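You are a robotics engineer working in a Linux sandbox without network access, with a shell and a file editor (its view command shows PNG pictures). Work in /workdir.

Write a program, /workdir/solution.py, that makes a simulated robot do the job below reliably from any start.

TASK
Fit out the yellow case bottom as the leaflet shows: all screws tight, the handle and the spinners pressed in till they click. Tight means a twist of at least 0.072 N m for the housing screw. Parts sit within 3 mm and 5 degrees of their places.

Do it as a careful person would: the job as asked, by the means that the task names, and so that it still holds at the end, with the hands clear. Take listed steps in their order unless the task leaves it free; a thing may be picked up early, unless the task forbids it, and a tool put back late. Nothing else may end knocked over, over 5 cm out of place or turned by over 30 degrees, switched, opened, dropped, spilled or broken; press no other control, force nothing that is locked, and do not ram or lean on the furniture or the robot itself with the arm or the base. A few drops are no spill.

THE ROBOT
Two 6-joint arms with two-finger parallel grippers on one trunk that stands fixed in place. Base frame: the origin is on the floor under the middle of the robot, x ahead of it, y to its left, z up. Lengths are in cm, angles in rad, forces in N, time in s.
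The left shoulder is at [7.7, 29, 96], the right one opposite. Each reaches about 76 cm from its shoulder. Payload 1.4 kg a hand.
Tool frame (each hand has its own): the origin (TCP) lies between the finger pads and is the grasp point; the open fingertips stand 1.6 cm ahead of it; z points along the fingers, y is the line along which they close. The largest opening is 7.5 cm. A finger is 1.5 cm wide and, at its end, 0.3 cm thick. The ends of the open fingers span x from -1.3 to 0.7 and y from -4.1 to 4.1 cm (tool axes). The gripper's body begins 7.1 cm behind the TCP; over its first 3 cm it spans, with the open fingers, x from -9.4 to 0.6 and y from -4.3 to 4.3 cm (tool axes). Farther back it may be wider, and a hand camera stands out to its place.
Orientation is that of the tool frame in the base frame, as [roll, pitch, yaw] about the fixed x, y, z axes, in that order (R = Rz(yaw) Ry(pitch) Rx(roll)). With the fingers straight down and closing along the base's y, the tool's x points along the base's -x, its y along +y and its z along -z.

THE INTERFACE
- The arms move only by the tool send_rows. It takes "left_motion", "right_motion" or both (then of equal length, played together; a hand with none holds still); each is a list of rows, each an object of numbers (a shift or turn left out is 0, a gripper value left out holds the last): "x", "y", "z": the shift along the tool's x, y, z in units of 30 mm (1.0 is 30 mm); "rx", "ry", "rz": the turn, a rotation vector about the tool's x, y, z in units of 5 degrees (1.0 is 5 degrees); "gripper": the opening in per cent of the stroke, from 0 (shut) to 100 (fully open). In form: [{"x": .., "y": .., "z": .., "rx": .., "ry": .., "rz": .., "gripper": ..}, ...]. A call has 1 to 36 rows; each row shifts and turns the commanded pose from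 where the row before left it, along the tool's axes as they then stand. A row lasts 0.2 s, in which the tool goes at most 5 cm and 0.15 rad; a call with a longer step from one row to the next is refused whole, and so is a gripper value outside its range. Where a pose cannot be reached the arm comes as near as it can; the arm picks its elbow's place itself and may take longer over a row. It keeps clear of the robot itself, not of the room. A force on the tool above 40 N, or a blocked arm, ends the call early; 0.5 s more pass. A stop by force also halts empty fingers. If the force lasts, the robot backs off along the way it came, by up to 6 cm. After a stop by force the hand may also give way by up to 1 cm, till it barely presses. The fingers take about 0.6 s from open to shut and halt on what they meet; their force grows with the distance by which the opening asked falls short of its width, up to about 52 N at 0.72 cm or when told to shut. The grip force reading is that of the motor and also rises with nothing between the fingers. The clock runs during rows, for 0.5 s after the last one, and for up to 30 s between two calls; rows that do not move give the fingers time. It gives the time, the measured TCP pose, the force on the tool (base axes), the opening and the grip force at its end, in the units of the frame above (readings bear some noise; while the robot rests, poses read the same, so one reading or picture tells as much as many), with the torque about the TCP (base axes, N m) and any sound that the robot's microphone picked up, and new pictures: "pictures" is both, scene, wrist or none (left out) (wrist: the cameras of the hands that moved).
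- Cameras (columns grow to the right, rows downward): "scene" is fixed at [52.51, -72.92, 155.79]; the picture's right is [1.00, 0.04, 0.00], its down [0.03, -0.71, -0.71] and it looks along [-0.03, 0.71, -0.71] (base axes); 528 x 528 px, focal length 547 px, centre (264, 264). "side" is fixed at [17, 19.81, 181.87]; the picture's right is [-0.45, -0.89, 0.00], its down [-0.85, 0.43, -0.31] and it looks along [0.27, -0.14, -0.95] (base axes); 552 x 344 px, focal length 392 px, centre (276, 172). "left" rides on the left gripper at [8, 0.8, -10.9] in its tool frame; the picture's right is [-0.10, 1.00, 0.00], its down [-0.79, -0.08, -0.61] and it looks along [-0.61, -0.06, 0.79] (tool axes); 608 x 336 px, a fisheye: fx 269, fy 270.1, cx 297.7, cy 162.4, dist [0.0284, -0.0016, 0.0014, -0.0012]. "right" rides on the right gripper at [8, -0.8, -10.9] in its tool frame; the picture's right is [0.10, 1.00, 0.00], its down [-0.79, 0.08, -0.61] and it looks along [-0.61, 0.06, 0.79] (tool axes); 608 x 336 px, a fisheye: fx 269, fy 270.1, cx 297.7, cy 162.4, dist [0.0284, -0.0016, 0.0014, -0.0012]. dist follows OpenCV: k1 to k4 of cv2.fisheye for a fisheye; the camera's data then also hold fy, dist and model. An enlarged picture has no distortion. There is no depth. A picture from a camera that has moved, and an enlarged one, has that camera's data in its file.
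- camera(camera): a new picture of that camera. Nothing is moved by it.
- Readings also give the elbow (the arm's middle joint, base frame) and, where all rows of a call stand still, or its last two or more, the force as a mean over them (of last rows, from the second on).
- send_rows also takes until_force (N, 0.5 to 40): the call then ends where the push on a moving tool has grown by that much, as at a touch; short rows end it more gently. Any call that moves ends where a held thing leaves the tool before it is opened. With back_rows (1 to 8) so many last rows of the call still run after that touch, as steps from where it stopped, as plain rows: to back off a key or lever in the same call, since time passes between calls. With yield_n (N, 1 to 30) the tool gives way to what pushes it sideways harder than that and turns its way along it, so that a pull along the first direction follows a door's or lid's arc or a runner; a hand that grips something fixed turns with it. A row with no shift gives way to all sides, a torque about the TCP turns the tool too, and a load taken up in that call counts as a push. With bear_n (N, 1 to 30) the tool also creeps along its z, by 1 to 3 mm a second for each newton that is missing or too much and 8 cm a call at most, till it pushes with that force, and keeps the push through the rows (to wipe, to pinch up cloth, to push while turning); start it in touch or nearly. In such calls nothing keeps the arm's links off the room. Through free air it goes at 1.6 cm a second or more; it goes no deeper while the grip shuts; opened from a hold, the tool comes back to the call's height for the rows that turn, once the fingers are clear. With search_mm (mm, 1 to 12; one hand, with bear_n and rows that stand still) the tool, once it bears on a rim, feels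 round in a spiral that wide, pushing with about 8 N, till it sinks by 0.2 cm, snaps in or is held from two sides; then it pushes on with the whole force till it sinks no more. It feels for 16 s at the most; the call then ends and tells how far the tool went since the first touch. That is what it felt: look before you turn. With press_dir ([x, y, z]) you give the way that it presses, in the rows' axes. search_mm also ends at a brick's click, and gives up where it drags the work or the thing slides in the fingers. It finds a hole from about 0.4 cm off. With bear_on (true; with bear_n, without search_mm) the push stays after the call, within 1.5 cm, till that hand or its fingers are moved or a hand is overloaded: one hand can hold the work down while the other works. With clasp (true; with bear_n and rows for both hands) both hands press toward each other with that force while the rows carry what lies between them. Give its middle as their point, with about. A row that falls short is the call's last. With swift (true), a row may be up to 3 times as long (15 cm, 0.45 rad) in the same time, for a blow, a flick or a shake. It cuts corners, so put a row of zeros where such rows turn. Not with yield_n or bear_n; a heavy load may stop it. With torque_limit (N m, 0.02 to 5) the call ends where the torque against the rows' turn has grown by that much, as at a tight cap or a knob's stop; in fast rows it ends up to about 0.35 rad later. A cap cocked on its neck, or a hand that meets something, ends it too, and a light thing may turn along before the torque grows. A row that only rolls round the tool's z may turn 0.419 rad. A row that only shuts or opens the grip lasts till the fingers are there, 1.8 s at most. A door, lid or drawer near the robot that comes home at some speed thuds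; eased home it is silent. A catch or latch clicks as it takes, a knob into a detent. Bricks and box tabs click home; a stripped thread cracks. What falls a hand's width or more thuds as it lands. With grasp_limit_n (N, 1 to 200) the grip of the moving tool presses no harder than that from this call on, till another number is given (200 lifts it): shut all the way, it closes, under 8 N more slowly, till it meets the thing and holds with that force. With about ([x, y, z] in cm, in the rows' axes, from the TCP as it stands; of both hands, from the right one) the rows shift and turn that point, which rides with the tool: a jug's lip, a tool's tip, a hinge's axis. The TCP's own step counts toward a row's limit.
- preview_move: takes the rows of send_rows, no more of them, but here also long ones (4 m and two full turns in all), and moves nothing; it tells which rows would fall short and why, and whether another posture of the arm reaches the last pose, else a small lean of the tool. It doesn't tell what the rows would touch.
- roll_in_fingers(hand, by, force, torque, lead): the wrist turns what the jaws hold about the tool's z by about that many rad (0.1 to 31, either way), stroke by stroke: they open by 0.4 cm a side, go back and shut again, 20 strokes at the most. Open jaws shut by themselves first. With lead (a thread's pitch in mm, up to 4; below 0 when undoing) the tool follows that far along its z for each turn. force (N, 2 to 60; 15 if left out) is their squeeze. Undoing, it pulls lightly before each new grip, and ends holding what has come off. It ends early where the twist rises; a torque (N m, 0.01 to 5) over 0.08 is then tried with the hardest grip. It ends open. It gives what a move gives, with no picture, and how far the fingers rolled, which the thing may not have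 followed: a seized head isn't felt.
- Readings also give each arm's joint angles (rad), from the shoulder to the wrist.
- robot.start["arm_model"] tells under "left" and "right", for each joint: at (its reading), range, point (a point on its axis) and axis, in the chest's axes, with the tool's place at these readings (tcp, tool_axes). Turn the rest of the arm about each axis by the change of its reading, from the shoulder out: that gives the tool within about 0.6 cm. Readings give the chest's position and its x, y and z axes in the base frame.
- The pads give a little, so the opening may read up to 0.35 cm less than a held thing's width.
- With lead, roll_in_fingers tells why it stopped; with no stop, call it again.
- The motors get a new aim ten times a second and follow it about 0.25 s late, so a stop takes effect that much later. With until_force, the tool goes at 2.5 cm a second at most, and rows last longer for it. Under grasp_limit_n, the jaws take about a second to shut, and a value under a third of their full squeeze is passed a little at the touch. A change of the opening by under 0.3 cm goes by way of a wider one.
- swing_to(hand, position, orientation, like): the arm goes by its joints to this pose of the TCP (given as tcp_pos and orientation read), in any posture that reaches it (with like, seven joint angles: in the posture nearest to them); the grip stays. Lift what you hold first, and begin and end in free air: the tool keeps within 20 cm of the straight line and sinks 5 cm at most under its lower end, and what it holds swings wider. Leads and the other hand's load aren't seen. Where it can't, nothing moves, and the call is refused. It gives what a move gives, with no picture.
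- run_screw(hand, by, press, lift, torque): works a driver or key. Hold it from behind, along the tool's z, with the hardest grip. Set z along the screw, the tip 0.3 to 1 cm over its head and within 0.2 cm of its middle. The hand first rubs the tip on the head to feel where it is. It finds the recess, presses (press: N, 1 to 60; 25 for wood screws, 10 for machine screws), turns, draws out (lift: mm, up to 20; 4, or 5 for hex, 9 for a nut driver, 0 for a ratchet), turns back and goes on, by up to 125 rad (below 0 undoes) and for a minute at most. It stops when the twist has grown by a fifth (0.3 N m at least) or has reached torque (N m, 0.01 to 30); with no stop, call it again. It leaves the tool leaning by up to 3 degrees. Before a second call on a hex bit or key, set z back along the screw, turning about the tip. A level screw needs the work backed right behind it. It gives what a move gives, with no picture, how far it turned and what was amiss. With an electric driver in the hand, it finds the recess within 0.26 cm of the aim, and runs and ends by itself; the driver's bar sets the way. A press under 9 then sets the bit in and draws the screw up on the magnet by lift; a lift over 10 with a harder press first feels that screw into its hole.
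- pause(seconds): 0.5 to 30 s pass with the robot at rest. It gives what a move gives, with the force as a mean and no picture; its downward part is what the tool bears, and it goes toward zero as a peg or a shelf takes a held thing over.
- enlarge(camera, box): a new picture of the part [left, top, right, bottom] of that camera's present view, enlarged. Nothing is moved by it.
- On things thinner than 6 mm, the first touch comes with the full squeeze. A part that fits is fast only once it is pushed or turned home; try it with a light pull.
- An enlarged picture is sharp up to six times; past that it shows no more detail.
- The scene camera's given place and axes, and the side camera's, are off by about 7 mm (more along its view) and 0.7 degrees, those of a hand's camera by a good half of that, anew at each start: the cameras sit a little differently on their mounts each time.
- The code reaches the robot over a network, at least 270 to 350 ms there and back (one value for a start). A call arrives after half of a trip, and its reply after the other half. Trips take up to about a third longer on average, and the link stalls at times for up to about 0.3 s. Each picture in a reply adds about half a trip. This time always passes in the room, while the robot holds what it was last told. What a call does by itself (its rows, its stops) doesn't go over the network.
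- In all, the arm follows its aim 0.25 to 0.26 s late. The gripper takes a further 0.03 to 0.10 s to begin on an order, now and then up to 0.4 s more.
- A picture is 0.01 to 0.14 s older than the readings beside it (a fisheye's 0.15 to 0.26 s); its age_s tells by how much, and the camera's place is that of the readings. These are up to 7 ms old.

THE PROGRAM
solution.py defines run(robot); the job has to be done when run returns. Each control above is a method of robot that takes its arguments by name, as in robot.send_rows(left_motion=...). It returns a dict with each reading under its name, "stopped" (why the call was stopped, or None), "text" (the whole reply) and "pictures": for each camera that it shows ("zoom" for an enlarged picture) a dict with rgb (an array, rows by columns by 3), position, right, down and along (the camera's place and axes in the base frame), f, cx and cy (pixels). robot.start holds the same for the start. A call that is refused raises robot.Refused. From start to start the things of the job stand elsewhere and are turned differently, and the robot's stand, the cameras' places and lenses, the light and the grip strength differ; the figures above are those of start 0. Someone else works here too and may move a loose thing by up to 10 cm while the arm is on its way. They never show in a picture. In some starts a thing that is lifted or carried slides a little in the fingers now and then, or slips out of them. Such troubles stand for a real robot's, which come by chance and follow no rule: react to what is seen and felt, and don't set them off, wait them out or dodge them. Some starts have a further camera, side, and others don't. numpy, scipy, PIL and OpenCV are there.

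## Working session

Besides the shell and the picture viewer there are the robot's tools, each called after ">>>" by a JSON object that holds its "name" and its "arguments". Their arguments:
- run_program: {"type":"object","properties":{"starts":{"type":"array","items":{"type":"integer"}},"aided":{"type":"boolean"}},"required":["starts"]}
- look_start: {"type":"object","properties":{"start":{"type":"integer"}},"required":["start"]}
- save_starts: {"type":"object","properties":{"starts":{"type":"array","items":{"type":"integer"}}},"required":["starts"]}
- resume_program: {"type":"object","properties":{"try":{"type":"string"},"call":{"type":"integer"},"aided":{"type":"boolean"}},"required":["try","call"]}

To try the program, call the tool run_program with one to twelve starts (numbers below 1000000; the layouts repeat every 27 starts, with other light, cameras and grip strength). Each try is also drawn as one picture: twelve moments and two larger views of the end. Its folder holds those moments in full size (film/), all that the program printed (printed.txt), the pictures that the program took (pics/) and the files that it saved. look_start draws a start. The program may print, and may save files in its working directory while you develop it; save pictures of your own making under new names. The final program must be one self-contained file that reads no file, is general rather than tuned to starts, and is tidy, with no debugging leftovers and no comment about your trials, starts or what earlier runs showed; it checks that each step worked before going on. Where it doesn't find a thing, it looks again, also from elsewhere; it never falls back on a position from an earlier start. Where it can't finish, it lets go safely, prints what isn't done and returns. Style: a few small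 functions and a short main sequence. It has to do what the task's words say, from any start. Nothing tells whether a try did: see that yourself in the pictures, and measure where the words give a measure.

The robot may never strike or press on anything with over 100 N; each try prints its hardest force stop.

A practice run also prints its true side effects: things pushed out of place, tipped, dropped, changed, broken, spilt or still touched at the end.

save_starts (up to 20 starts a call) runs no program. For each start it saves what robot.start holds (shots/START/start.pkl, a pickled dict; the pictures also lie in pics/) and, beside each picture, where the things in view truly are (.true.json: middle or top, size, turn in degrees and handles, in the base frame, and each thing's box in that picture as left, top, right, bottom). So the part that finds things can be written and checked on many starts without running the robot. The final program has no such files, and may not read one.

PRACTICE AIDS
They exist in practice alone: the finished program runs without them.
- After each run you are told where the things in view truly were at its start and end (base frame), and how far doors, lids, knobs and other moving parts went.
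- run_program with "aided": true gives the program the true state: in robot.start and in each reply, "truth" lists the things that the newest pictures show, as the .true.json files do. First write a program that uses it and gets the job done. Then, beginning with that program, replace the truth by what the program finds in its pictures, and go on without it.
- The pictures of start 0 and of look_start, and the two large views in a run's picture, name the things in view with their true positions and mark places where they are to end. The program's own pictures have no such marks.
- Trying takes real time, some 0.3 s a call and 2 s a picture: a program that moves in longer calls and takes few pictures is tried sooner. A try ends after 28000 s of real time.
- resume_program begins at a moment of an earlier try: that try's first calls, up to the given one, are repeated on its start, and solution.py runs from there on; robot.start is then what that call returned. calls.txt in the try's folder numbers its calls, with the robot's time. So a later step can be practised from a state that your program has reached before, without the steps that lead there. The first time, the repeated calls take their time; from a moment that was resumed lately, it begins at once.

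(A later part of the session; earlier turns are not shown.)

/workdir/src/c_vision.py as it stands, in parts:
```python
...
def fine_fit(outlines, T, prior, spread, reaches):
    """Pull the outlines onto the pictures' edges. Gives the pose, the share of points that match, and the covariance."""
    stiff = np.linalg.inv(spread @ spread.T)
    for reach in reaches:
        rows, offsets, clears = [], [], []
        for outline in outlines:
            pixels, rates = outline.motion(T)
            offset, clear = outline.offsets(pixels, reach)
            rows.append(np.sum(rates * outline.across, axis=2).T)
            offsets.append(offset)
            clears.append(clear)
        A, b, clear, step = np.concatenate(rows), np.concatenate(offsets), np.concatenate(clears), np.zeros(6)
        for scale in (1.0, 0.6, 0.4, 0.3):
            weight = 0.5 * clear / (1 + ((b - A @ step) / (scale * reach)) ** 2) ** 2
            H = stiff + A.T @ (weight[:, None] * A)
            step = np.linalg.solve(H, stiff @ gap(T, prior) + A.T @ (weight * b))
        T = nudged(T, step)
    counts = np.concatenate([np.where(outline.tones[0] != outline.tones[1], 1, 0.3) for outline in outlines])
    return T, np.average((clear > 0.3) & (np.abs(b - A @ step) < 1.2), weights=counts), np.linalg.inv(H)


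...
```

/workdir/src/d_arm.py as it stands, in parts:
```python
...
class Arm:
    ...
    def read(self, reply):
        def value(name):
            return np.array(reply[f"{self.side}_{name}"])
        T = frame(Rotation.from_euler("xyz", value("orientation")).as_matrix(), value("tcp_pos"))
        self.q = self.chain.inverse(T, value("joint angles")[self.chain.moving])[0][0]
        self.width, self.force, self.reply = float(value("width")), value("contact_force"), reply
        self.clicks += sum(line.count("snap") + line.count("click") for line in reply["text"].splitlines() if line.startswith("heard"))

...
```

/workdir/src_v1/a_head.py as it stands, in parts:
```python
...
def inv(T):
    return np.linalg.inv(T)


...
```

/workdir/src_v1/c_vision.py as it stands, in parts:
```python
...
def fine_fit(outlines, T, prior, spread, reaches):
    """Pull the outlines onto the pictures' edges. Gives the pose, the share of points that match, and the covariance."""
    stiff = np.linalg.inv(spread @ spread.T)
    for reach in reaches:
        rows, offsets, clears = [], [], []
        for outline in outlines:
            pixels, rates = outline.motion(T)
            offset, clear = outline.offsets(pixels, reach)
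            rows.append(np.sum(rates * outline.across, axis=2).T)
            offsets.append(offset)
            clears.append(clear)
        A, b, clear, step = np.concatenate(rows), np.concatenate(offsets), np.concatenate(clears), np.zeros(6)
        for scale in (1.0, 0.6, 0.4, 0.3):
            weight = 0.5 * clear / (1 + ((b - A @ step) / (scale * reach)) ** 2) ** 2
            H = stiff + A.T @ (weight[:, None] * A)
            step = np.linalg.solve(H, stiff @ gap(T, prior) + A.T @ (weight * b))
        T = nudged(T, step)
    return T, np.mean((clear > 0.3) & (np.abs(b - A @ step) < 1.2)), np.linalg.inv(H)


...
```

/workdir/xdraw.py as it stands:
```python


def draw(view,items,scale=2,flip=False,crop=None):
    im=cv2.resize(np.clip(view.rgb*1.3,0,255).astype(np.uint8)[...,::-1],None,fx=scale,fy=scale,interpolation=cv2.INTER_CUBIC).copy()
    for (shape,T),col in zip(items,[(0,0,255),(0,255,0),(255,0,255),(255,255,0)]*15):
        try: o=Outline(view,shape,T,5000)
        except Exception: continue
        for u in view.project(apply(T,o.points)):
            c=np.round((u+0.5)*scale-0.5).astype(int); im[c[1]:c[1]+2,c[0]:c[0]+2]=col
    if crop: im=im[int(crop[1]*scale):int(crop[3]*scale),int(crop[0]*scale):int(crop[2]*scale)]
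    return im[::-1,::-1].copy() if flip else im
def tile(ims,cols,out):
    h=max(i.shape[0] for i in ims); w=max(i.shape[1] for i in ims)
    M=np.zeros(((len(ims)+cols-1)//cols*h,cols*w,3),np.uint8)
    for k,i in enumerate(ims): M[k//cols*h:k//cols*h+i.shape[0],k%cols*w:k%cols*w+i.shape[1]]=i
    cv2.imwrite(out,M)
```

```bash
cd /workdir && cat e13.py e14.py e15.py t25.py t26.py t29.py
```

```text
def sight(bench, arm, thing, point):
    root, *upper = bench.bearers(thing)
    view = bench.look(arm, point, 7)
    whole = joined([(other.shape, inv(root.T) @ other.T) for other in [root] + bench.riders(root)]) if "rack" in root.name else None
    T, match, _ = bench.measure(view, root, root.T, loose(0.4, 1.5, 0.3, 0.4), 0.8, whole)
    if match < 0.45:
        raise Trouble(f"the {root.name} isn't where it was")
    bench.put(root, T)
    for other in upper:
        close = bench.look(arm, point, 4) if other.name in ("screw", "bush") else view
        T, match, _ = bench.measure(close, other, other.T, loose(0.12, 1.5, 0.03, 0.3), 0.7)
        if match > 0.4:
            bench.put(other, T)
def held(bench,arm):
    part=arm.held; view=bench.look(arm,part.T[:3,3]*0+apply(arm.pose@arm.grip,(0,0,-.4)),3.5); view.gripper=gripper(arm.pose,arm.width+.15)
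    spread = np.kron(np.eye(2), arm.pose[:3, :3]) @ np.diag([0.1, 0.08, 0.1, 6 * DEG, 4 * DEG, 6 * DEG])
    T, match, _ = bench.measure(view, part, arm.pose @ arm.grip, spread, 0.7)
    H=flat(yaw=np.arctan2(-arm.pose[0,1],arm.pose[1,1]))
    log('    held: lean fwd,left',(inv(H)@T)[:2,2]*57,'origin in tool',(inv(arm.pose)@T)[:3,3],'w',arm.width)
    if match>.3: part.T,arm.grip=T,inv(arm.pose)@T
def turn(arm,axis,angle,down,opening=None,rise=0,**o):
    P=arm.pose; n=max(3,int(abs(angle)/0.11))
    poses=np.array([flat(*axis[:2],rise*k/n,angle*k/n)@flat(*-axis[:2])@P for k in range(n+1)])
    aims=arm.aims(poses,(0,0,-down),axis); way=np.gradient(aims,axis=0)
    aims=aims+FRICTION*np.tanh(way/0.002)
    arm.play([*aims,aims[-1]],opening,**o)
    log('    turn %.2f'%angle,gap(poses[-1],arm.pose)*DD,'lag',((aims[-1]-arm.q)*1000).round(),'F',arm.force,'M',arm.reply[arm.side+'_ft_torque'],'w',arm.width)

def tr(bench):
    r=bench.robot.camera(camera='left')
    for o in r.get('truth',[]):
        if ('screw' in o['name'] and o['centre'][2]>77) or 'case' in o['name']: log('   TRUTH',o['name'],o['centre'],o['yaw'],o['tilt'],o['foot_top_z'])

def see_screw(bench,arm,part):
    h=part.base; hole=apply(h.T,(HOLE_X,0,FLANGE)); sight(bench,arm,h,hole)
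    v=bench.look(arm,hole,3.5); z=(inv(h.T)@part.T)[2,3]
    T,m,_=bench.measure(v,part,h.T@flat(HOLE_X,0,z),loose(.04,1,.2,.3),.7)
    if m>.3: part.T=T
    log('  screw gap %.2f'%((inv(h.T)@T)[2,3]-FLANGE),(inv(h.T)@T)[:2,3]-(HOLE_X,0),'hole in tool',apply(inv(arm.pose),apply(h.T,(HOLE_X,0,FLANGE))))
def strokes(arm,n,amp,grip,wide=1.5):
    rows=[]; g=lambda w:{'gripper':w/WIDE*100}; k=int(2*amp/0.4)+1
    for _ in range(n): rows+=[g(wide)]+[{'rz':-2*amp/k/(5*DEG)}]*k+[g(grip)]+[{'rz':2*amp/k/(5*DEG)}]*k+[{}]
    arm.read(arm.robot.send_rows(**{arm.side+'_motion':rows},grasp_limit_n=200))
    log('  strokes t',CLOCK[0],'lag',((arm.aim-arm.q)*1000).round(),'F',arm.force,'M',arm.reply[arm.side+'_ft_torque'],'w',arm.width,'gf',arm.reply[arm.side+'_grip_force'])
def run(robot):
    bench=begin(robot); arm=bench.left
    h=min([t for t in bench.named('housing') if t.base],key=lambda t:t.T[0,3]); part=[t for t in bench.named('screw') if t.base is h][0]
    log('j6',arm.chain.jacobian(arm.q)[:,5],arm.pose[:3,2])
    arm.bear(arm.pose,[(0,0,0)]*4,None,.7); arm.set_fingers(1.5); arm.shift(raised(arm.pose,1.5))
    part.T=h.T@flat(HOLE_X,0,FLANGE+.4)
    hold=Hold((0,0,.55),.3,0,.9); amp=22*DEG
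    goal=lambda: flat(*apply(h.T,(HOLE_X,0,FLANGE)),5*DEG)@hold.tool(30*DEG)
    bench.travel(arm,raised(goal(),1.2)); see_screw(bench,arm,part)
    arm.settle(goal(),.1); see_screw(bench,arm,part); snap(bench,arm,part.T[:3,3],2.5,'t00')
    arm.play([arm.aim+np.eye(6)[5]*amp*np.sign(arm.chain.jacobian(arm.q)[3:,5]@arm.pose[:3,2])])
    for k in range(16):
        strokes(arm,3,amp,.7); log('    pos',gap(goal()@flat(yaw=amp),arm.pose)*DD); tr(bench)
        if k%4==3: see_screw(bench,arm,part); snap(bench,arm,part.T[:3,3],2.5,f't{k:02d}'); checkpoint(bench,f'roll{k}')
def sight(bench, arm, thing, point):
    root, *upper = bench.bearers(thing)
    view = bench.look(arm, point, 7)
    whole = joined([(other.shape, inv(root.T) @ other.T) for other in [root] + bench.riders(root)]) if "rack" in root.name else None
    T, match, _ = bench.measure(view, root, root.T, loose(0.4, 1.5, 0.3, 0.4), 0.8, whole)
    if match < 0.45:
        raise Trouble(f"the {root.name} isn't where it was")
    bench.put(root, T)
    for other in upper:
        close = bench.look(arm, point, 4) if other.name in ("screw", "bush") else view
        T, match, _ = bench.measure(close, other, other.T, loose(0.12, 1.5, 0.03, 0.3), 0.7)
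        if match > 0.4:
            bench.put(other, T)
def held(bench,arm):
    part=arm.held; view=bench.look(arm,part.T[:3,3]*0+apply(arm.pose@arm.grip,(0,0,-.4)),3.5); view.gripper=gripper(arm.pose,arm.width+.15)
    spread = np.kron(np.eye(2), arm.pose[:3, :3]) @ np.diag([0.1, 0.08, 0.1, 6 * DEG, 4 * DEG, 6 * DEG])
    T, match, _ = bench.measure(view, part, arm.pose @ arm.grip, spread, 0.7)
    H=flat(yaw=np.arctan2(-arm.pose[0,1],arm.pose[1,1]))
    log('    held: lean fwd,left',(inv(H)@T)[:2,2]*57,'origin in tool',(inv(arm.pose)@T)[:3,3],'w',arm.width)
    if match>.3: part.T,arm.grip=T,inv(arm.pose)@T
def turn(arm,axis,angle,down,opening=None,rise=0,**o):
    P=arm.pose; n=max(3,int(abs(angle)/0.11))
    poses=np.array([flat(*axis[:2],rise*k/n,angle*k/n)@flat(*-axis[:2])@P for k in range(n+1)])
    aims=arm.aims(poses,(0,0,-down),axis); way=np.gradient(aims,axis=0)
    aims=aims+FRICTION*np.tanh(way/0.002)
    arm.play([*aims,aims[-1]],opening,**o)
    log('    turn %.2f'%angle,gap(poses[-1],arm.pose)*DD,'lag',((aims[-1]-arm.q)*1000).round(),'F',arm.force,'M',arm.reply[arm.side+'_ft_torque'],'w',arm.width)

def tr(bench):
    r=bench.robot.camera(camera='left')
    for o in r.get('truth',[]):
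        if ('screw' in o['name'] and o['centre'][2]>77) or 'case' in o['name']: log('   TRUTH',o['name'],o['centre'],o['yaw'],o['tilt'],o['foot_top_z'])

def see_screw(bench,arm,part):
    h=part.base; hole=apply(h.T,(HOLE_X,0,FLANGE)); sight(bench,arm,h,hole)
    v=bench.look(arm,hole,3.5); z=(inv(h.T)@part.T)[2,3]
    T,m,_=bench.measure(v,part,h.T@flat(HOLE_X,0,z),loose(.04,1,.2,.3),.7)
    if m>.3: part.T=T
    log('  screw gap %.2f'%((inv(h.T)@T)[2,3]-FLANGE),(inv(h.T)@T)[:2,3]-(HOLE_X,0),'hole in tool',apply(inv(arm.pose),apply(h.T,(HOLE_X,0,FLANGE))))

def follow(arm,poses,forces=(0,0,0),at=None,opening=None,tag='',**o):
    aims=arm.aims(np.array([arm.pose,*poses]),forces,at); way=np.diff(arm.aims(np.array([arm.pose,*poses])),axis=0); lead=[0*FRICTION]
    for w in way: lead.append(np.clip(lead[-1]+w*12,-FRICTION,FRICTION))
    aims=aims+lead
    arm.play([aims[0]+lead[1],*aims[1:]],opening,**o)
    H=flat(yaw=np.arctan2(-arm.pose[0,1],arm.pose[1,1])); d=gap(poses[-1],arm.pose)
    log('    %s t%.0f'%(tag,CLOCK[0]),'ahead,left,up',d[:3]@H[:3,:3],'rot',d[3:]@H[:3,:3]*57,'err',((arm.q+arm.offsets-arm.chain.inverse(poses[-1],arm.q)[0][0])*1000).round(),'lead',(lead[-1]*1000).round(),'F',arm.force,'M',arm.reply[arm.side+'_ft_torque'],'w',arm.width)
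def run(robot):
    bench=begin(robot); arm=bench.left
    h=min([t for t in bench.named('housing') if t.base],key=lambda t:t.T[0,3]); part=[t for t in bench.named('screw') if t.base is h][0]
    arm.bear(arm.pose,[(0,0,0)]*4,None,.7); arm.set_fingers(1.4); arm.shift(raised(arm.pose,1.5))
    part.T=h.T@flat(HOLE_X,0,FLANGE+.4)
    hold=Hold((0,0,.3),.2,0,.9); tool=hold.tool(39*DEG); a0,a1=40*DEG,-15*DEG
    hole=lambda: apply(h.T,(HOLE_X,0,FLANGE)); at=lambda a,z=0: flat(*hole()+z*UP,a)@tool
    bench.travel(arm,at(a0,1.2)); see_screw(bench,arm,part)
    arm.settle(at(a0,.2),.1)
    for k in range(46):
        if k%3==0: see_screw(bench,arm,part); tr(bench)
        if k%6==0: snap(bench,arm,part.T[:3,3],2,f't{k:02d}'); checkpoint(bench,f'st{k}')
        P=arm.pose; arm.set_fingers(0,15); c=hole(); d=gap(P,arm.pose); P=arm.pose
        c=c-P[:3,1]*((c-P[:3,3])@P[:3,1]); log('  %d closed'%k,arm.width,d[:3]@P[:3,:3],'hole in tool',apply(inv(P),hole()))
        follow(arm,[flat(*c,a)@flat(*-c)@P for a in np.linspace(0,a1-a0,9)[1:]],(0,0,-1),c,tag='turn')
        arm.set_fingers(1.4)
        follow(arm,[at(a1,.25)]+[at(a,.3) for a in np.linspace(a1,a0,9)[1:]]+[at(a0,0),at(a0,-.2)],tag='back')
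def sight(bench, arm, thing, point):
    root, *upper = bench.bearers(thing)
    view = bench.look(arm, point, 7)
    whole = joined([(other.shape, inv(root.T) @ other.T) for other in [root] + bench.riders(root)]) if "rack" in root.name else None
    T, match, _ = bench.measure(view, root, root.T, loose(0.4, 1.5, 0.3, 0.4), 0.8, whole)
    if match < 0.45:
        raise Trouble(f"the {root.name} isn't where it was")
    bench.put(root, T)
    for other in upper:
        close = bench.look(arm, point, 4) if other.name in ("screw", "bush") else view
        T, match, _ = bench.measure(close, other, other.T, loose(0.12, 1.5, 0.03, 0.3), 0.7)
        if match > 0.4:
            bench.put(other, T)
def held(bench,arm):
    part=arm.held; view=bench.look(arm,part.T[:3,3]*0+apply(arm.pose@arm.grip,(0,0,-.4)),3.5); view.gripper=gripper(arm.pose,arm.width+.15)
    spread = np.kron(np.eye(2), arm.pose[:3, :3]) @ np.diag([0.1, 0.08, 0.1, 6 * DEG, 4 * DEG, 6 * DEG])
    T, match, _ = bench.measure(view, part, arm.pose @ arm.grip, spread, 0.7)
    H=flat(yaw=np.arctan2(-arm.pose[0,1],arm.pose[1,1]))
    log('    held: lean fwd,left',(inv(H)@T)[:2,2]*57,'origin in tool',(inv(arm.pose)@T)[:3,3],'w',arm.width)
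    if match>.3: part.T,arm.grip=T,inv(arm.pose)@T
def turn(arm,axis,angle,down,opening=None,rise=0,**o):
    P=arm.pose; n=max(3,int(abs(angle)/0.11))
    poses=np.array([flat(*axis[:2],rise*k/n,angle*k/n)@flat(*-axis[:2])@P for k in range(n+1)])
    aims=arm.aims(poses,(0,0,-down),axis); way=np.gradient(aims,axis=0)
    aims=aims+FRICTION*np.tanh(way/0.002)
    arm.play([*aims,aims[-1]],opening,**o)
    log('    turn %.2f'%angle,gap(poses[-1],arm.pose)*DD,'lag',((aims[-1]-arm.q)*1000).round(),'F',arm.force,'M',arm.reply[arm.side+'_ft_torque'],'w',arm.width)

def tr(bench):
    r=bench.robot.camera(camera='left')
    for o in r.get('truth',[]):
        if ('screw' in o['name'] and o['centre'][2]>77) or 'case' in o['name']: log('   TRUTH',o['name'],o['centre'],o['yaw'],o['tilt'],o['foot_top_z'])

def see_screw(bench,arm,part):
    h=part.base; hole=apply(h.T,(HOLE_X,0,FLANGE)); sight(bench,arm,h,hole)
    v=bench.look(arm,hole,3.5); z=(inv(h.T)@part.T)[2,3]
    T,m,_=bench.measure(v,part,h.T@flat(HOLE_X,0,z),loose(.04,1,.2,.3),.7)
    if m>.3: part.T=T
    log('  screw gap %.2f'%((inv(h.T)@T)[2,3]-FLANGE),(inv(h.T)@T)[:2,3]-(HOLE_X,0),'hole in tool',apply(inv(arm.pose),apply(h.T,(HOLE_X,0,FLANGE))))

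def follow(arm,poses,forces=(0,0,0),at=None,opening=None,tag='',**o):
    aims=arm.aims(np.array([arm.pose,*poses]),forces,at); way=np.diff(arm.aims(np.array([arm.pose,*poses])),axis=0); lead=[0*FRICTION]
    for w in way: lead.append(np.clip(lead[-1]+w*12,-FRICTION,FRICTION))
    aims=aims+lead
    arm.play([aims[0]+lead[1],*aims[1:]],opening,**o)
    H=flat(yaw=np.arctan2(-arm.pose[0,1],arm.pose[1,1])); d=gap(poses[-1],arm.pose)
    log('    %s t%.0f'%(tag,CLOCK[0]),'ahead,left,up',d[:3]@H[:3,:3],'rot',d[3:]@H[:3,:3]*57,'err',((arm.q+arm.offsets-arm.chain.inverse(poses[-1],arm.q)[0][0])*1000).round(),'lead',(lead[-1]*1000).round(),'F',arm.force,'M',arm.reply[arm.side+'_ft_torque'],'w',arm.width)

def run(robot):
    bench=begin(robot); arm=bench.left
    h=min([t for t in bench.named('housing') if t.base],key=lambda t:t.T[0,3]); part=[t for t in bench.named('screw') if t.base is h][0]
    hold=Hold((0,0,.3),.2,0,.9); tool=hold.tool(39*DEG); a0,a1=40*DEG,-15*DEG
    hole=lambda: apply(h.T,(HOLE_X,0,FLANGE)); at=lambda a,z=0: flat(*hole()+z*UP,a)@tool
    for k,(force,limit) in enumerate([(30,.04),(30,.06),(30,.08),(30,.08),(40,.11),(40,.11),(52,.15),(25,0),(25,0),(35,0),(35,0),(52,0),(52,0),(52,0),(52,0)]):
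        if k%3==2: see_screw(bench,arm,part)
        P=arm.pose; arm.set_fingers(0,force); c=hole(); d=gap(P,arm.pose); P=arm.pose
        c=c-P[:3,1]*((c-P[:3,3])@P[:3,1]); log('  %d force %d limit %.2f closed'%(k,force,limit),arm.width,arm.reply['left_grip_force'],'hole in tool',apply(inv(P),hole()),'M',arm.reply['left_ft_torque'])
        try: follow(arm,[flat(*c,a)@flat(*-c)@P for a in np.linspace(0,a1-a0,17 if limit else 9)[1:]],(0,0,-1),c,tag='turn',**({'torque_limit':limit} if limit else {}))
        except Trouble: log('   turned',gap(P,arm.pose)*DD,'F',arm.force,'M',arm.reply['left_ft_torque'],arm.width)
        tr(bench); arm.set_fingers(1.4); a=np.arctan2(-arm.pose[0,1],arm.pose[1,1])
        follow(arm,[at(a,.25)]+[at(a,.3) for a in np.linspace(a,a0,9)[1:]]+[at(a0,0),at(a0,-.1)],tag='back')
__name__='x'; exec(open('t19.py').read())
hold=Hold((0,0,.3),.2,0,.9); HE=np.arange(-150,151,5)*DEG
for s in range(17):
    b,case=true_bench(s); H=b.named('housing'); out=[]
    for h,P in zip(H,POCKETS): h.T=case.T@P; h.base=case
    for k in (2,3,0,1):
        c=apply(H[k].T,(HOLE_X,0,FLANGE)); best=(0,)
        for arm in b.arms:
            poses=np.array([flat(*c,a)@hold.tool(t) for t in TILTS for a in HE])
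            ok=np.isfinite(strain(b,arm,poses,1.6,[])).reshape(len(TILTS),-1)
            for t,row in zip(TILTS,ok):
                e=np.flatnonzero(np.diff(np.r_[0,row,0])).reshape(-1,2)
                for i,j in e:
                    if j-i>best[0]: best=(j-i,arm.side,round(t/DEG),round(HE[i]/DEG),round(HE[j-1]/DEG),round(np.linalg.norm(c[:2]-arm.chain.points[0][:2])))
        out.append('%s d%d t%2d %4d..%3d =%3d'%(best[1][0],best[5],best[2],best[3],best[4],best[4]-best[3]))
    print(s,' | '.join(out))
print(b.left.chain.limits)
exec(open('off.py').read()); import re
b=load_ck('runs/022_start13/ck_st42.pkl'); arm=b.left
h=min([t for t in b.named('housing') if t.base],key=lambda t:t.T[0,3]); c=apply(h.T,(HOLE_X,0,FLANGE))
tool=Hold((0,0,.3),.2,0,.9).tool(39*DEG); q=arm.chain.inverse(np.array([flat(*c,a*DEG)@tool for a in(-14,-15)]),arm.q)[0]; dq=(q[1]-q[0])/DEG; print(dq)
for f in('022','023'):
    out=[]
    for l in open(f'runs/{f}_start13/log.txt'):
        m=re.search(r'turn t.*err \[([^\]]*)\]',l)
        if m: out.append(-np.array(m[1].split(),float)/1000@(dq*STIFFNESS)/100)
    print(np.round(out,2))
_t=open('t19.py').read(); exec(_t[:_t.index("if __name__")])
def log(*a): pass
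for s in range(17):
    b,case=true_bench(s); out=[]
    for h in b.named('housing'):
        tb=reaches(b,'housing',h.T,[h]); d=h.T[:2,3]-b.left.chain.points[0][:2]
        best=min(tb.items(),key=lambda kv:kv[1][0]) if tb else None
        out.append('d%.0f yaw%4.0f '%(np.linalg.norm(d),wrap(yaw_of(h.T)-np.arctan2(d[1],d[0]))/DEG)+('%.1f t%.0f'%(best[1][0],TILTS[best[0][2]]/DEG) if tb else 'NONE   '))
    print(s,' | '.join(sorted(out)))
```

View /workdir/start0/pics/000_scene.png

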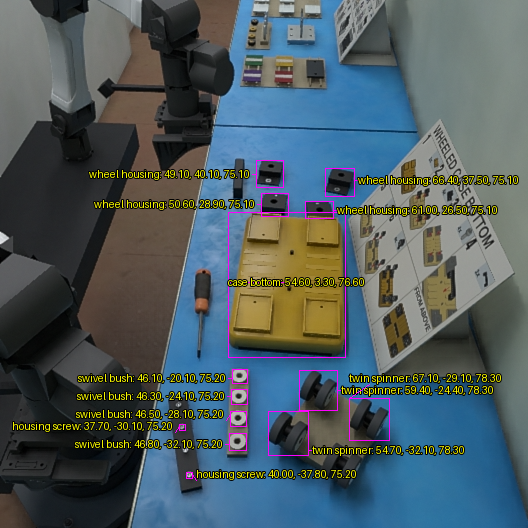

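```bash
cd /workdir && python3 - <<'E'
import re
s=open('src/c_vision.py').read()
s=s.replace("""    counts = np.concatenate([np.where(outline.tones[0] != outline.tones[1], 1, 0.3) for outline in outlines])
    return T, np.average((clear > 0.3) & (np.abs(b - A @ step) < 1.2), weights=counts), np.linalg.inv(H)""","""    return T, np.mean((clear > 0.3) & (np.abs(b - A @ step) < 1.2)), np.linalg.inv(H)""")
open('src/c_vision.py','w').write(s)
E
cat dev.py; (python3 t19.py 13 > /tmp/a.txt &  python3 t19.py 3 > /tmp/b.txt; wait); cat /tmp/a.txt /tmp/b.txt
```

```text
import pickle,json,glob,sys,time
exec(''.join(open(f).read() for f in sorted(glob.glob('/workdir/src/*.py'))))
np.set_printoptions(precision=3,suppress=True,linewidth=200)
def loadpic(path):
    p=json.load(open(path[:-4]+'.json')); p['rgb']=cv2.imread(path)[...,::-1].copy(); return p
def campose(p):
    T=np.eye(4); T[:3,:3]=Rotation.from_matrix(np.array([p['right'],p['down'],p['along']]).T).as_matrix(); T[:3,3]=p['position']; return T
exec(open('/workdir/xdraw.py').read())
def truth(s):
    th={}
    for f in glob.glob(f'/workdir/shots/{s}/pics/*.true.json'):
        for o in json.load(open(f))['things']: th[(o['name'],tuple(o['centre']))]=o
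    return list(th.values())
START 13
plan housing [49. 38. 74.] -> [62. 13. 79.] goal left tilt 30 headings 36 -2 cost 1.86
plan housing [68. 38. 74.] -> [50. 13. 79.] goal left tilt 39 headings 2 -2 cost 2.29
plan housing [55. 28. 74.] -> [50.  2. 78.] stand left tilt 24 headings 6 -2 cost 3.71
plan housing [50.  2. 78.] -> [ 61. -11.  79.] goal right tilt 33 headings -2 -2 cost 2.02
plan housing [67. 29. 74.] -> [ 49. -10.  79.] goal left tilt 39 headings 1 -2 cost 2.59
plan screw [ 38. -21.  76.] -> [62. 11. 80.] goal left tilt 36 headings -50 -12 cost 2.21
plan screw [ 38. -33.  76.] -> [50. 11. 80.] goal right tilt 33 headings 10 48 cost 2.00
plan screw [ 38. -29.  76.] -> [62. -8. 80.] goal right tilt 33 headings 10 28 cost 1.99
plan screw [ 38. -25.  76.] -> [49. -8. 80.] goal right tilt 18 headings 10 28 cost 1.46
plan handle [40. 28. 74.] -> [56.  1. 78.] goal left tilt 42 headings -92 -92 cost 3.30
plan bush [ 47. -24.  76.] -> [62. 14. 81.] goal left tilt 48 headings -49 -32 cost 3.70
plan bush [ 47. -20.  76.] -> [50. 15. 81.] goal right tilt 39 headings 31 48 cost 2.69
plan bush [ 47. -31.  76.] -> [ 61. -12.  81.] goal right tilt 33 headings 31 8 cost 2.23
plan bush [ 47. -27.  76.] -> [ 49. -12.  81.] goal right tilt 24 headings -9 28 cost 2.03
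plan spinner [ 53. -27.  76.] -> [ 49. -12.  81.] stand right tilt 12 headings -22 118 cost 4.34
plan spinner [ 49. -12.  81.] -> [62. 14. 81.] goal left tilt 39 headings -62 -2 cost 2.40
plan spinner [ 56. -19.  76.] -> [ 49. -12.  81.] stand right tilt 21 headings 68 -32 cost 3.96
plan spinner [ 49. -12.  81.] -> [50. 15. 81.] goal left tilt 33 headings -32 -92 cost 2.18
plan spinner [ 61. -30.  76.] -> [ 61. -12.  81.] goal right tilt 33 headings -22 -2 cost 2.14
plan spinner [ 65. -22.  76.] -> [ 49. -12.  81.] goal right tilt 33 headings -22 -2 cost 2.15
hops [20] time 52.7561354637146
START 3
plan housing [53. 40. 74.] -> [60. 15. 79.] goal left tilt 27 headings 4 7 cost 1.69
plan housing [52. 30. 74.] -> [48. 13. 79.] goal left tilt 15 headings 82 -83 cost 2.26
plan housing [62. 29. 74.] -> [50.  2. 78.] stand left tilt 27 headings 6 7 cost 3.97
plan housing [50.  2. 78.] -> [63. -9. 79.] goal right tilt 36 headings 7 7 cost 2.12
plan housing [75. 30. 74.] -> [50.  2. 78.] stand left tilt 51 headings 10 -23 cost 7.07
plan housing [50.  2. 78.] -> [ 50. -10.  79.] goal right tilt 24 headings 67 -83 cost 3.05
plan screw [ 39. -22.  76.] -> [60. 12. 80.] goal left tilt 36 headings -50 -3 cost 2.22
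plan screw [ 39. -34.  76.] -> [48. 11. 80.] goal right tilt 33 headings 10 57 cost 1.90
plan screw [ 39. -30.  76.] -> [62. -6. 80.] goal right tilt 36 headings 10 17 cost 2.18
plan screw [ 39. -26.  76.] -> [50. -8. 80.] goal right tilt 21 headings 10 17 cost 1.49
plan handle [40. 28. 74.] -> [55.  2. 78.] goal left tilt 33 headings -92 -83 cost 2.32
plan bush [ 47. -21.  76.] -> [50. -1. 79.] stand right tilt 24 headings 10 37 cost 3.44
plan bush [50. -1. 79.] -> [60. 16. 81.] goal left tilt 24 headings -43 -23 cost 1.87
plan bush [ 47. -25.  76.] -> [47. 15. 81.] goal right tilt 36 headings -10 57 cost 2.44
plan bush [ 47. -29.  76.] -> [ 63. -10.  81.] goal right tilt 36 headings -30 17 cost 2.38
plan bush [ 47. -33.  76.] -> [ 51. -12.  81.] goal right tilt 24 headings 30 17 cost 1.64
plan spinner [ 54. -29.  76.] -> [ 51. -12.  81.] stand right tilt 6 headings -33 127 cost 4.57
plan spinner [ 51. -12.  81.] -> [60. 16. 81.] goal left tilt 39 headings -53 7 cost 2.40
plan spinner [ 59. -22.  76.] -> [47. 15. 81.] stand right tilt 36 headings 57 37 cost 3.94
plan spinner [47. 15. 81.] -> [47. 15. 81.] goal left tilt 18 headings 37 -83 cost 1.60
plan spinner [ 62. -34.  76.] -> [ 63. -10.  81.] goal right tilt 36 headings -33 7 cost 2.36
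plan spinner [ 66. -27.  76.] -> [ 51. -12.  81.] goal right tilt 36 headings -33 7 cost 2.16
hops [22] time 56.16633224487305
```

```bash
cd /workdir && sed -n '/^def run/,$p' e12.py; grep -v "fit0\|fit1\|fit2" runs/020_start13/log.txt | head -70; grep -v "fit0\|fit1\|fit2" runs/022_start13/log.txt | sed -n 1,40p
```

```text
def run(robot):
    bench=begin(robot); arm=bench.left; part=arm.held
    h=min([t for t in bench.named('housing') if t.base],key=lambda t:t.T[0,3]); hole=apply(h.T,(HOLE_X,0,FLANGE))
    axis=apply(arm.pose@arm.grip,(0,0,.15)); log(hole,axis); tr(bench)
    turn(arm,axis,0.95,2); snap(bench,arm,hole,2,'t0'); tr(bench)
    axis=apply(arm.pose@arm.grip,(0,0,.15))
    turn(arm,axis,-0.9,5); snap(bench,arm,hole,2,'t1'); tr(bench); checkpoint(bench,'turned')
    P=arm.pose; arm.bear(P,[(0,0,0)]*4,axis,.7); arm.set_fingers(1.6); log('opened',gap(P,arm.pose)*DD); snap(bench,arm,hole,2,'t2'); tr(bench)
    part.T=h.T@flat(HOLE_X,0,1.14); arm.held=None; part.base=h
    hold=Hold((0,0,.15),.5,0,.9)
    for k in range(3):
        T=flat(*part.T[:3,3],25*DEG)@hold.tool(30*DEG)
        bench.travel(arm,raised(T,1.5),1.8); sight(bench,arm,part,hole); snap(bench,arm,hole,2,f't3_{k}a')
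        T=flat(*part.T[:3,3],25*DEG)@hold.tool(30*DEG)
        arm.settle(T,0.1); P=arm.pose; arm.set_fingers(0,20); log('closed',arm.width,gap(P,arm.pose)*DD); snap(bench,arm,hole,2,f't3_{k}b')
        turn(arm,apply(arm.pose@inv(hold.tool(30*DEG)),(0,0,.15)),-0.85,5); snap(bench,arm,hole,2,f't3_{k}c'); tr(bench); checkpoint(bench,f'turned{k}')
        P=arm.pose; arm.bear(P,[(0,0,0)]*4,axis,.7); arm.set_fingers(1.6); log('opened',gap(P,arm.pose)*DD); arm.shift(raised(arm.pose,1.5))
[49.99 12.46 79.16] [49.91 12.31 79.85]
   TRUTH case bottom [55.4, 1.5, 76.6] -92.0 0 [74.0, 79.2]
   TRUTH housing screw [49.4, 11.2, 79.6] -72.0 4 [78.7, 80.4]
    turn 0.95 [-0.04  0.11 -0.16  0.86  0.28 -0.01] lag [ 5. 29. -4. 19. -6.  9.] F [-3.3  2.   4. ] M [0.04, -0.01, 0.02] w 0.81
   TRUTH case bottom [55.3, 1.6, 76.6] -92.0 0 [74.0, 79.2]
   TRUTH housing screw [49.4, 11.2, 79.4] -19.0 0 [78.6, 80.2]
    turn -0.90 [-0.06  0.08 -0.08  0.72  0.2   0.71] lag [-10.  52.   1.  49.  -7. -20.] F [-2.   0.5  4.9] M [0.29, -0.1, 0.21] w 0.8
   TRUTH case bottom [55.3, 1.6, 76.6] -92.0 0 [74.0, 79.2]
   TRUTH housing screw [49.4, 11.2, 79.4] -69.0 0 [78.6, 80.2]
CHECKPOINT turned call 156 t 319.2
    bear (0, 0, 0) [ 0.03 -0.1   0.18 -0.04 -0.11 -0.11] F [-2.8  0.   0.2] w 0.8
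opened [-0.03 -0.25  0.27 -0.51 -0.   -0.31]
   TRUTH case bottom [55.4, 1.7, 76.6] -92.0 0 [74.0, 79.2]
   TRUTH housing screw [49.5, 11.3, 79.4] -69.0 0 [78.6, 80.2]
    glide [-0.14  0.1   0.14  0.    0.19  0.09] sag [ 1.  2. -8. -3.  1. -1.] F [-0.5 -0.4  0.2]
    glide [ 0.05 -0.16 -0.01  0.03  0.14 -0.13] sag [ 0. -0. -4. -5.  1. -1.] F [-0.4 -1.4 -0.3]
    glide [ 0.08 -0.03 -0.05 -0.04 -0.08 -0.16] sag [ 1. -1. -4. -4.  2.  0.] F [-1.5  0.4 -0.6]
closed 0.8 [-0.07  0.11  0.02  0.18  0.21  0.08]
    turn -0.85 [-0.07  0.34 -0.06  0.61  0.34  0.37] lag [ -3.  15.  26.  21. -14.  -6.] F [1.5 0.4 5. ] M [0.02, -0.02, 0.04] w 0.8
   TRUTH case bottom [55.5, 1.7, 76.6] -92.0 0 [74.0, 79.2]
   TRUTH housing screw [49.6, 11.3, 79.4] -122.0 0 [78.6, 80.2]
CHECKPOINT turned0 call 172 t 345.8
    bear (0, 0, 0) [ 0.03 -0.07  0.1   0.04 -0.02  0.03] F [-0.4 -0.2  0. ] w 0.8
opened [ 0.04 -0.15  0.1  -0.09  0.04 -0.06]
    shift [ 0.29 -0.18  0.48 -0.34 -0.54 -0.06] F [-1.3  0.  -0.2]
    glide [ 0.09 -0.16 -0.05 -0.18 -0.03  0.13] sag [ 0. -3. -1. -5.  2. -1.] F [-1.1  1.5  0.1]
    glide [-0.08  0.06  0.02 -0.08  0.03 -0.1 ] sag [ 0. -1. -4. -4.  3. -0.] F [-0.4 -0.3 -0.6]
    glide [-0.09 -0.02 -0.11 -0.04  0.04 -0.07] sag [ 0. -1. -5. -2.  3. -0.] F [-0.2  0.3  0.1]
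    glide [-0.09  0.04 -0.12 -0.02  0.24  0.04] sag [ 0. -1. -6. -2.  4. -1.] F [-0.7  0.3 -1.2]
closed 0.77 [ 0.02 -0.02  0.02 -0.02 -0.07 -0.03]
    turn -0.85 [-0.06  0.42 -0.08  0.42  0.17  0.54] lag [ -1.  19.  16.  31. -10.  -8.] F [ 1.5 -0.7  5.3] M [0.02, -0.01, 0.06] w 0.77
   TRUTH case bottom [55.5, 1.7, 76.6] -92.0 0 [74.0, 79.2]
   TRUTH housing screw [49.7, 11.4, 79.3] 180.0 0 [78.5, 80.1]
CHECKPOINT turned1 call 188 t 376.2
    bear (0, 0, 0) [ 0.07 -0.05  0.05 -0.06 -0.41  0.06] F [-0.6 -0.9 -0.7] w 0.77
opened [ 0.03 -0.18  0.09 -0.36 -0.35 -0.11]
    shift [ 0.31 -0.14  0.45 -0.31 -0.74  0.  ] F [ 0.5 -1.4  0.4]
    glide [ 0.1  -0.    0.17 -0.05 -0.27 -0.1 ] sag [ 0. -0. -6. -2.  4.  0.] F [ 1.2 -1.9  0.1]
    glide [ 0.02  0.12 -0.07  0.14  0.14 -0.07] sag [ 1. -1. -6. -2.  4.  2.] F [ 0.2 -0.1 -0.5]
    glide [ 0.12 -0.02  0.13 -0.12 -0.12  0.02] sag [ 2. -1. -4. -2.  4.  2.] F [-1.7  0.7  0.5]
    glide [-0.03 -0.02 -0.01  0.04  0.34  0.04] sag [ 2. -2. -1. -6.  5.  1.] F [-0.5  0.8  0. ]
closed 0.74 [ 0.01 -0.04  0.02  0.05 -0.1  -0.11]
    turn -0.85 [-0.08  0.44 -0.08  0.74  0.16  0.77] lag [ -2.  17.  23.  24. -17.  -9.] F [-0.7  0.   6.7] M [0.03, -0.01, 0.0] w 0.74
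   TRUTH case bottom [55.7, 1.8, 76.6] -93.0 0 [74.0, 79.2]
   TRUTH housing screw [49.9, 11.5, 79.3] 129.0 0 [78.5, 80.1]
CHECKPOINT turned2 call 204 t 406.3
    bear (0, 0, 0) [ 0.01 -0.09  0.07  0.   -0.12 -0.09] F [-0.8  0.3  0.9] w 0.74
opened [ 0.01 -0.13  0.08 -0.16 -0.12 -0.06]
    shift [ 0.36 -0.31  0.46 -0.31 -0.73 -0.17] F [-1.6  0.   1.3]
    bear (0, 0, 0) [ 0.   -0.06  0.11  0.18 -0.2   0.03] F [-2.4  0.6  0.5] w 0.72
    shift [ 0.34 -0.25  0.3  -0.27 -0.75 -0.14] F [-2.5  0.8 -0.5]
  screw gap 0.36 [-0.01 -0.01] hole in tool [ 1.41 -0.02  3.02]
    glide [-0.08 -0.03 -0.04  0.07  0.05 -0.06] sag [ 1. -2. -2. -6.  4.  1.] F [-0.4 -0.2 -0.7]
  screw gap 0.36 [-0.01 -0.01] hole in tool [0.53 0.03 1.92]
   TRUTH case bottom [55.8, 1.8, 76.6] -93.0 0 [74.0, 79.2]
   TRUTH housing screw [50.1, 11.5, 79.3] 128.0 0 [78.5, 80.1]
CHECKPOINT st0 call 215 t 422.1
  0 closed 0.8 [-0.04  0.01 -0.01] hole in tool [0.57 0.02 1.94]
    turn t431 ahead,left,up [ 0.07 -0.12  0.04] rot [-0.4  -0.19  0.22] err [ 1. -0.  0. -3. -2.  8.] lead [ -7. -24.  12.  -9.  -8.  -7.] F [ 2.6 -1.7 -0.6] M [-0.01, 0.06, 0.06] w 0.8
    back t436 ahead,left,up [-0.18 -0.11  0.13] rot [-0.09  0.11 -0.42] err [ 3. -4.  1. -0. -3. -4.] lead [ 7. 24. 12. -9.  8.  7.] F [-0.9 -0.2  4.1] M [0.0, 0.05, -0.02] w 1.41
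  1 closed 0.81 [-0.04  0.01  0.  ] hole in tool [0.5  0.1  1.76]
    turn t440 ahead,left,up [ 0.15 -0.11  0.15] rot [-0.18 -0.36  0.34] err [ 2. -1. -2. -3.  3.  8.] lead [ -7. -24.  12.  -9.  -8.  -7.] F [ 2.6 -0.9 -1.2] M [0.0, -0.01, 0.02] w 0.82
    back t445 ahead,left,up [-0.15 -0.21  0.17] rot [-0.35 -0.18 -0.46] err [ 5. -5.  4. -8. -0. -4.] lead [ 7. 24. 12. -9.  8.  7.] F [-1.1  1.9  3.6] M [0.0, 0.05, -0.03] w 1.45
  2 closed 0.78 [-0.01  0.06  0.02] hole in tool [0.52 0.16 1.75]
    turn t449 ahead,left,up [ 0.17 -0.08  0.13] rot [-0.44 -0.36  0.11] err [-1. -1. -2. -4. -4.  5.] lead [ -7. -24.  12.  -9.  -8.  -7.] F [ 1.8 -1.4 -0.6] M [0.01, 0.0, 0.08] w 0.78
    back t454 ahead,left,up [-0.07 -0.12  0.16] rot [-0.13  0.11 -0.34] err [ 1. -3. -2.  1. -4. -5.] lead [ 7. 24. 12. -9.  8.  7.] F [-0.9  0.8  2.2] M [0.01, 0.03, -0.06] w 1.41
  screw gap 0.33 [-0.01 -0.  ] hole in tool [ 0.66 -0.04  1.68]
   TRUTH case bottom [55.9, 1.7, 76.6] -93.0 0 [74.0, 79.2]
   TRUTH housing screw [50.2, 11.4, 79.3] -33.0 0 [78.5, 80.1]
  3 closed 0.84 [-0.05 -0.04 -0.02] hole in tool [0.72 0.   1.7 ]
    turn t462 ahead,left,up [0.11 0.04 0.14] rot [-0.39 -0.48  0.21] err [-3. -3.  4. -9. -4.  4.] lead [ -7. -24.  12.  -9.  -8.  -7.] F [ 1.7 -1.5 -1.2] M [0.0, 0.04, 0.04] w 0.84
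    back t466 ahead,left,up [-0.16 -0.2   0.23] rot [-0.09  0.11 -0.43] err [ 4. -3. -6.  5. -3. -4.] lead [ 7. 24. 12. -9.  8.  7.] F [-2.   1.7  3.4] M [-0.01, 0.06, 0.04] w 1.42
  4 closed 0.86 [-0.05  0.14 -0.  ] hole in tool [0.58 0.05 1.83]
    turn t470 ahead,left,up [0.09 0.01 0.13] rot [-0.57 -0.24 -0.04] err [ -4.  -3.   1.  -3. -11.   2.] lead [ -7. -24.  12.  -9.  -8.  -7.] F [0.4 0.4 0.1] M [-0.01, 0.0, 0.06] w 0.86
    back t475 ahead,left,up [-0.13 -0.21  0.24] rot [-0.22  0.22 -0.64] err [ 2. -5. -2. -1. -7. -9.] lead [ 7. 24. 12. -9.  8.  7.] F [-1.2  0.   3.2] M [-0.03, 0.0, -0.04] w 1.42
  5 closed 0.83 [-0.04  0.1   0.03] hole in tool [0.6  0.11 1.78]
    turn t479 ahead,left,up [0.09 0.02 0.14] rot [-0.32 -0.07  0.29] err [-2. -2. -4.  4. -2.  6.] lead [ -7. -24.  12.  -9.  -8.  -7.] F [ 1.1 -1.   0.1] M [-0.01, 0.03, 0.04] w 0.83
    back t484 ahead,left,up [-0.1  -0.26  0.23] rot [-0.22 -0.18 -0.31] err [ 4. -1. -6.  2.  1. -2.] lead [ 7. 24. 12. -9.  8.  7.] F [-0.3  0.   3.9] M [-0.01, 0.04, 0.02] w 1.38
  screw gap 0.30 [-0.01 -0.  ] hole in tool [0.55 0.13 1.77]
   TRUTH case bottom [56.0, 1.6, 76.6] -93.0 0 [74.0, 79.2]
   TRUTH housing screw [50.3, 11.3, 79.3] 164.0 0 [78.5, 80.1]
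CHECKPOINT st6 call 246 t 483.8
  6 closed 0.78 [-0.05  0.09 -0.01] hole in tool [0.61 0.02 1.77]
    turn t492 ahead,left,up [0.08 0.02 0.11] rot [-0.26 -0.25  0.44] err [-1. -2.  0. -3.  1.  8.] lead [ -7. -24.  12.  -9.  -8.  -7.] F [-0.3 -1.   0.6] M [-0.02, 0.02, 0.04] w 0.78
    back t497 ahead,left,up [-0.07 -0.19  0.22] rot [-0.22 -0.18 -0.25] err [ 3. -3. -3. -0.  1. -2.] lead [ 7. 24. 12. -9.  8.  7.] F [-2.9  1.3  3.2] M [-0.01, -0.01, 0.01] w 1.37
  7 closed 0.85 [-0.03  0.09  0.01] hole in tool [0.64 0.1  1.75]
    turn t501 ahead,left,up [0.06 0.02 0.15] rot [-0.31 -0.07  0.29] err [-2. -3. -2.  4. -2.  6.] lead [ -7. -24.  12.  -9.  -8.  -7.] F [ 1.  -2.1  0.6] M [0.02, 0.01, 0.03] w 0.85
    back t506 ahead,left,up [-0.12 -0.22  0.23] rot [-0.54  0.1  -0.38] err [ 2. -7.  3. -6. -6. -4.] lead [ 7. 24. 12. -9.  8.  7.] F [0.  0.5 2.6] M [0.01, 0.03, -0.02] w 1.43
  8 closed 0.77 [-0.09  0.12  0.05] hole in tool [0.66 0.1  1.74]
```

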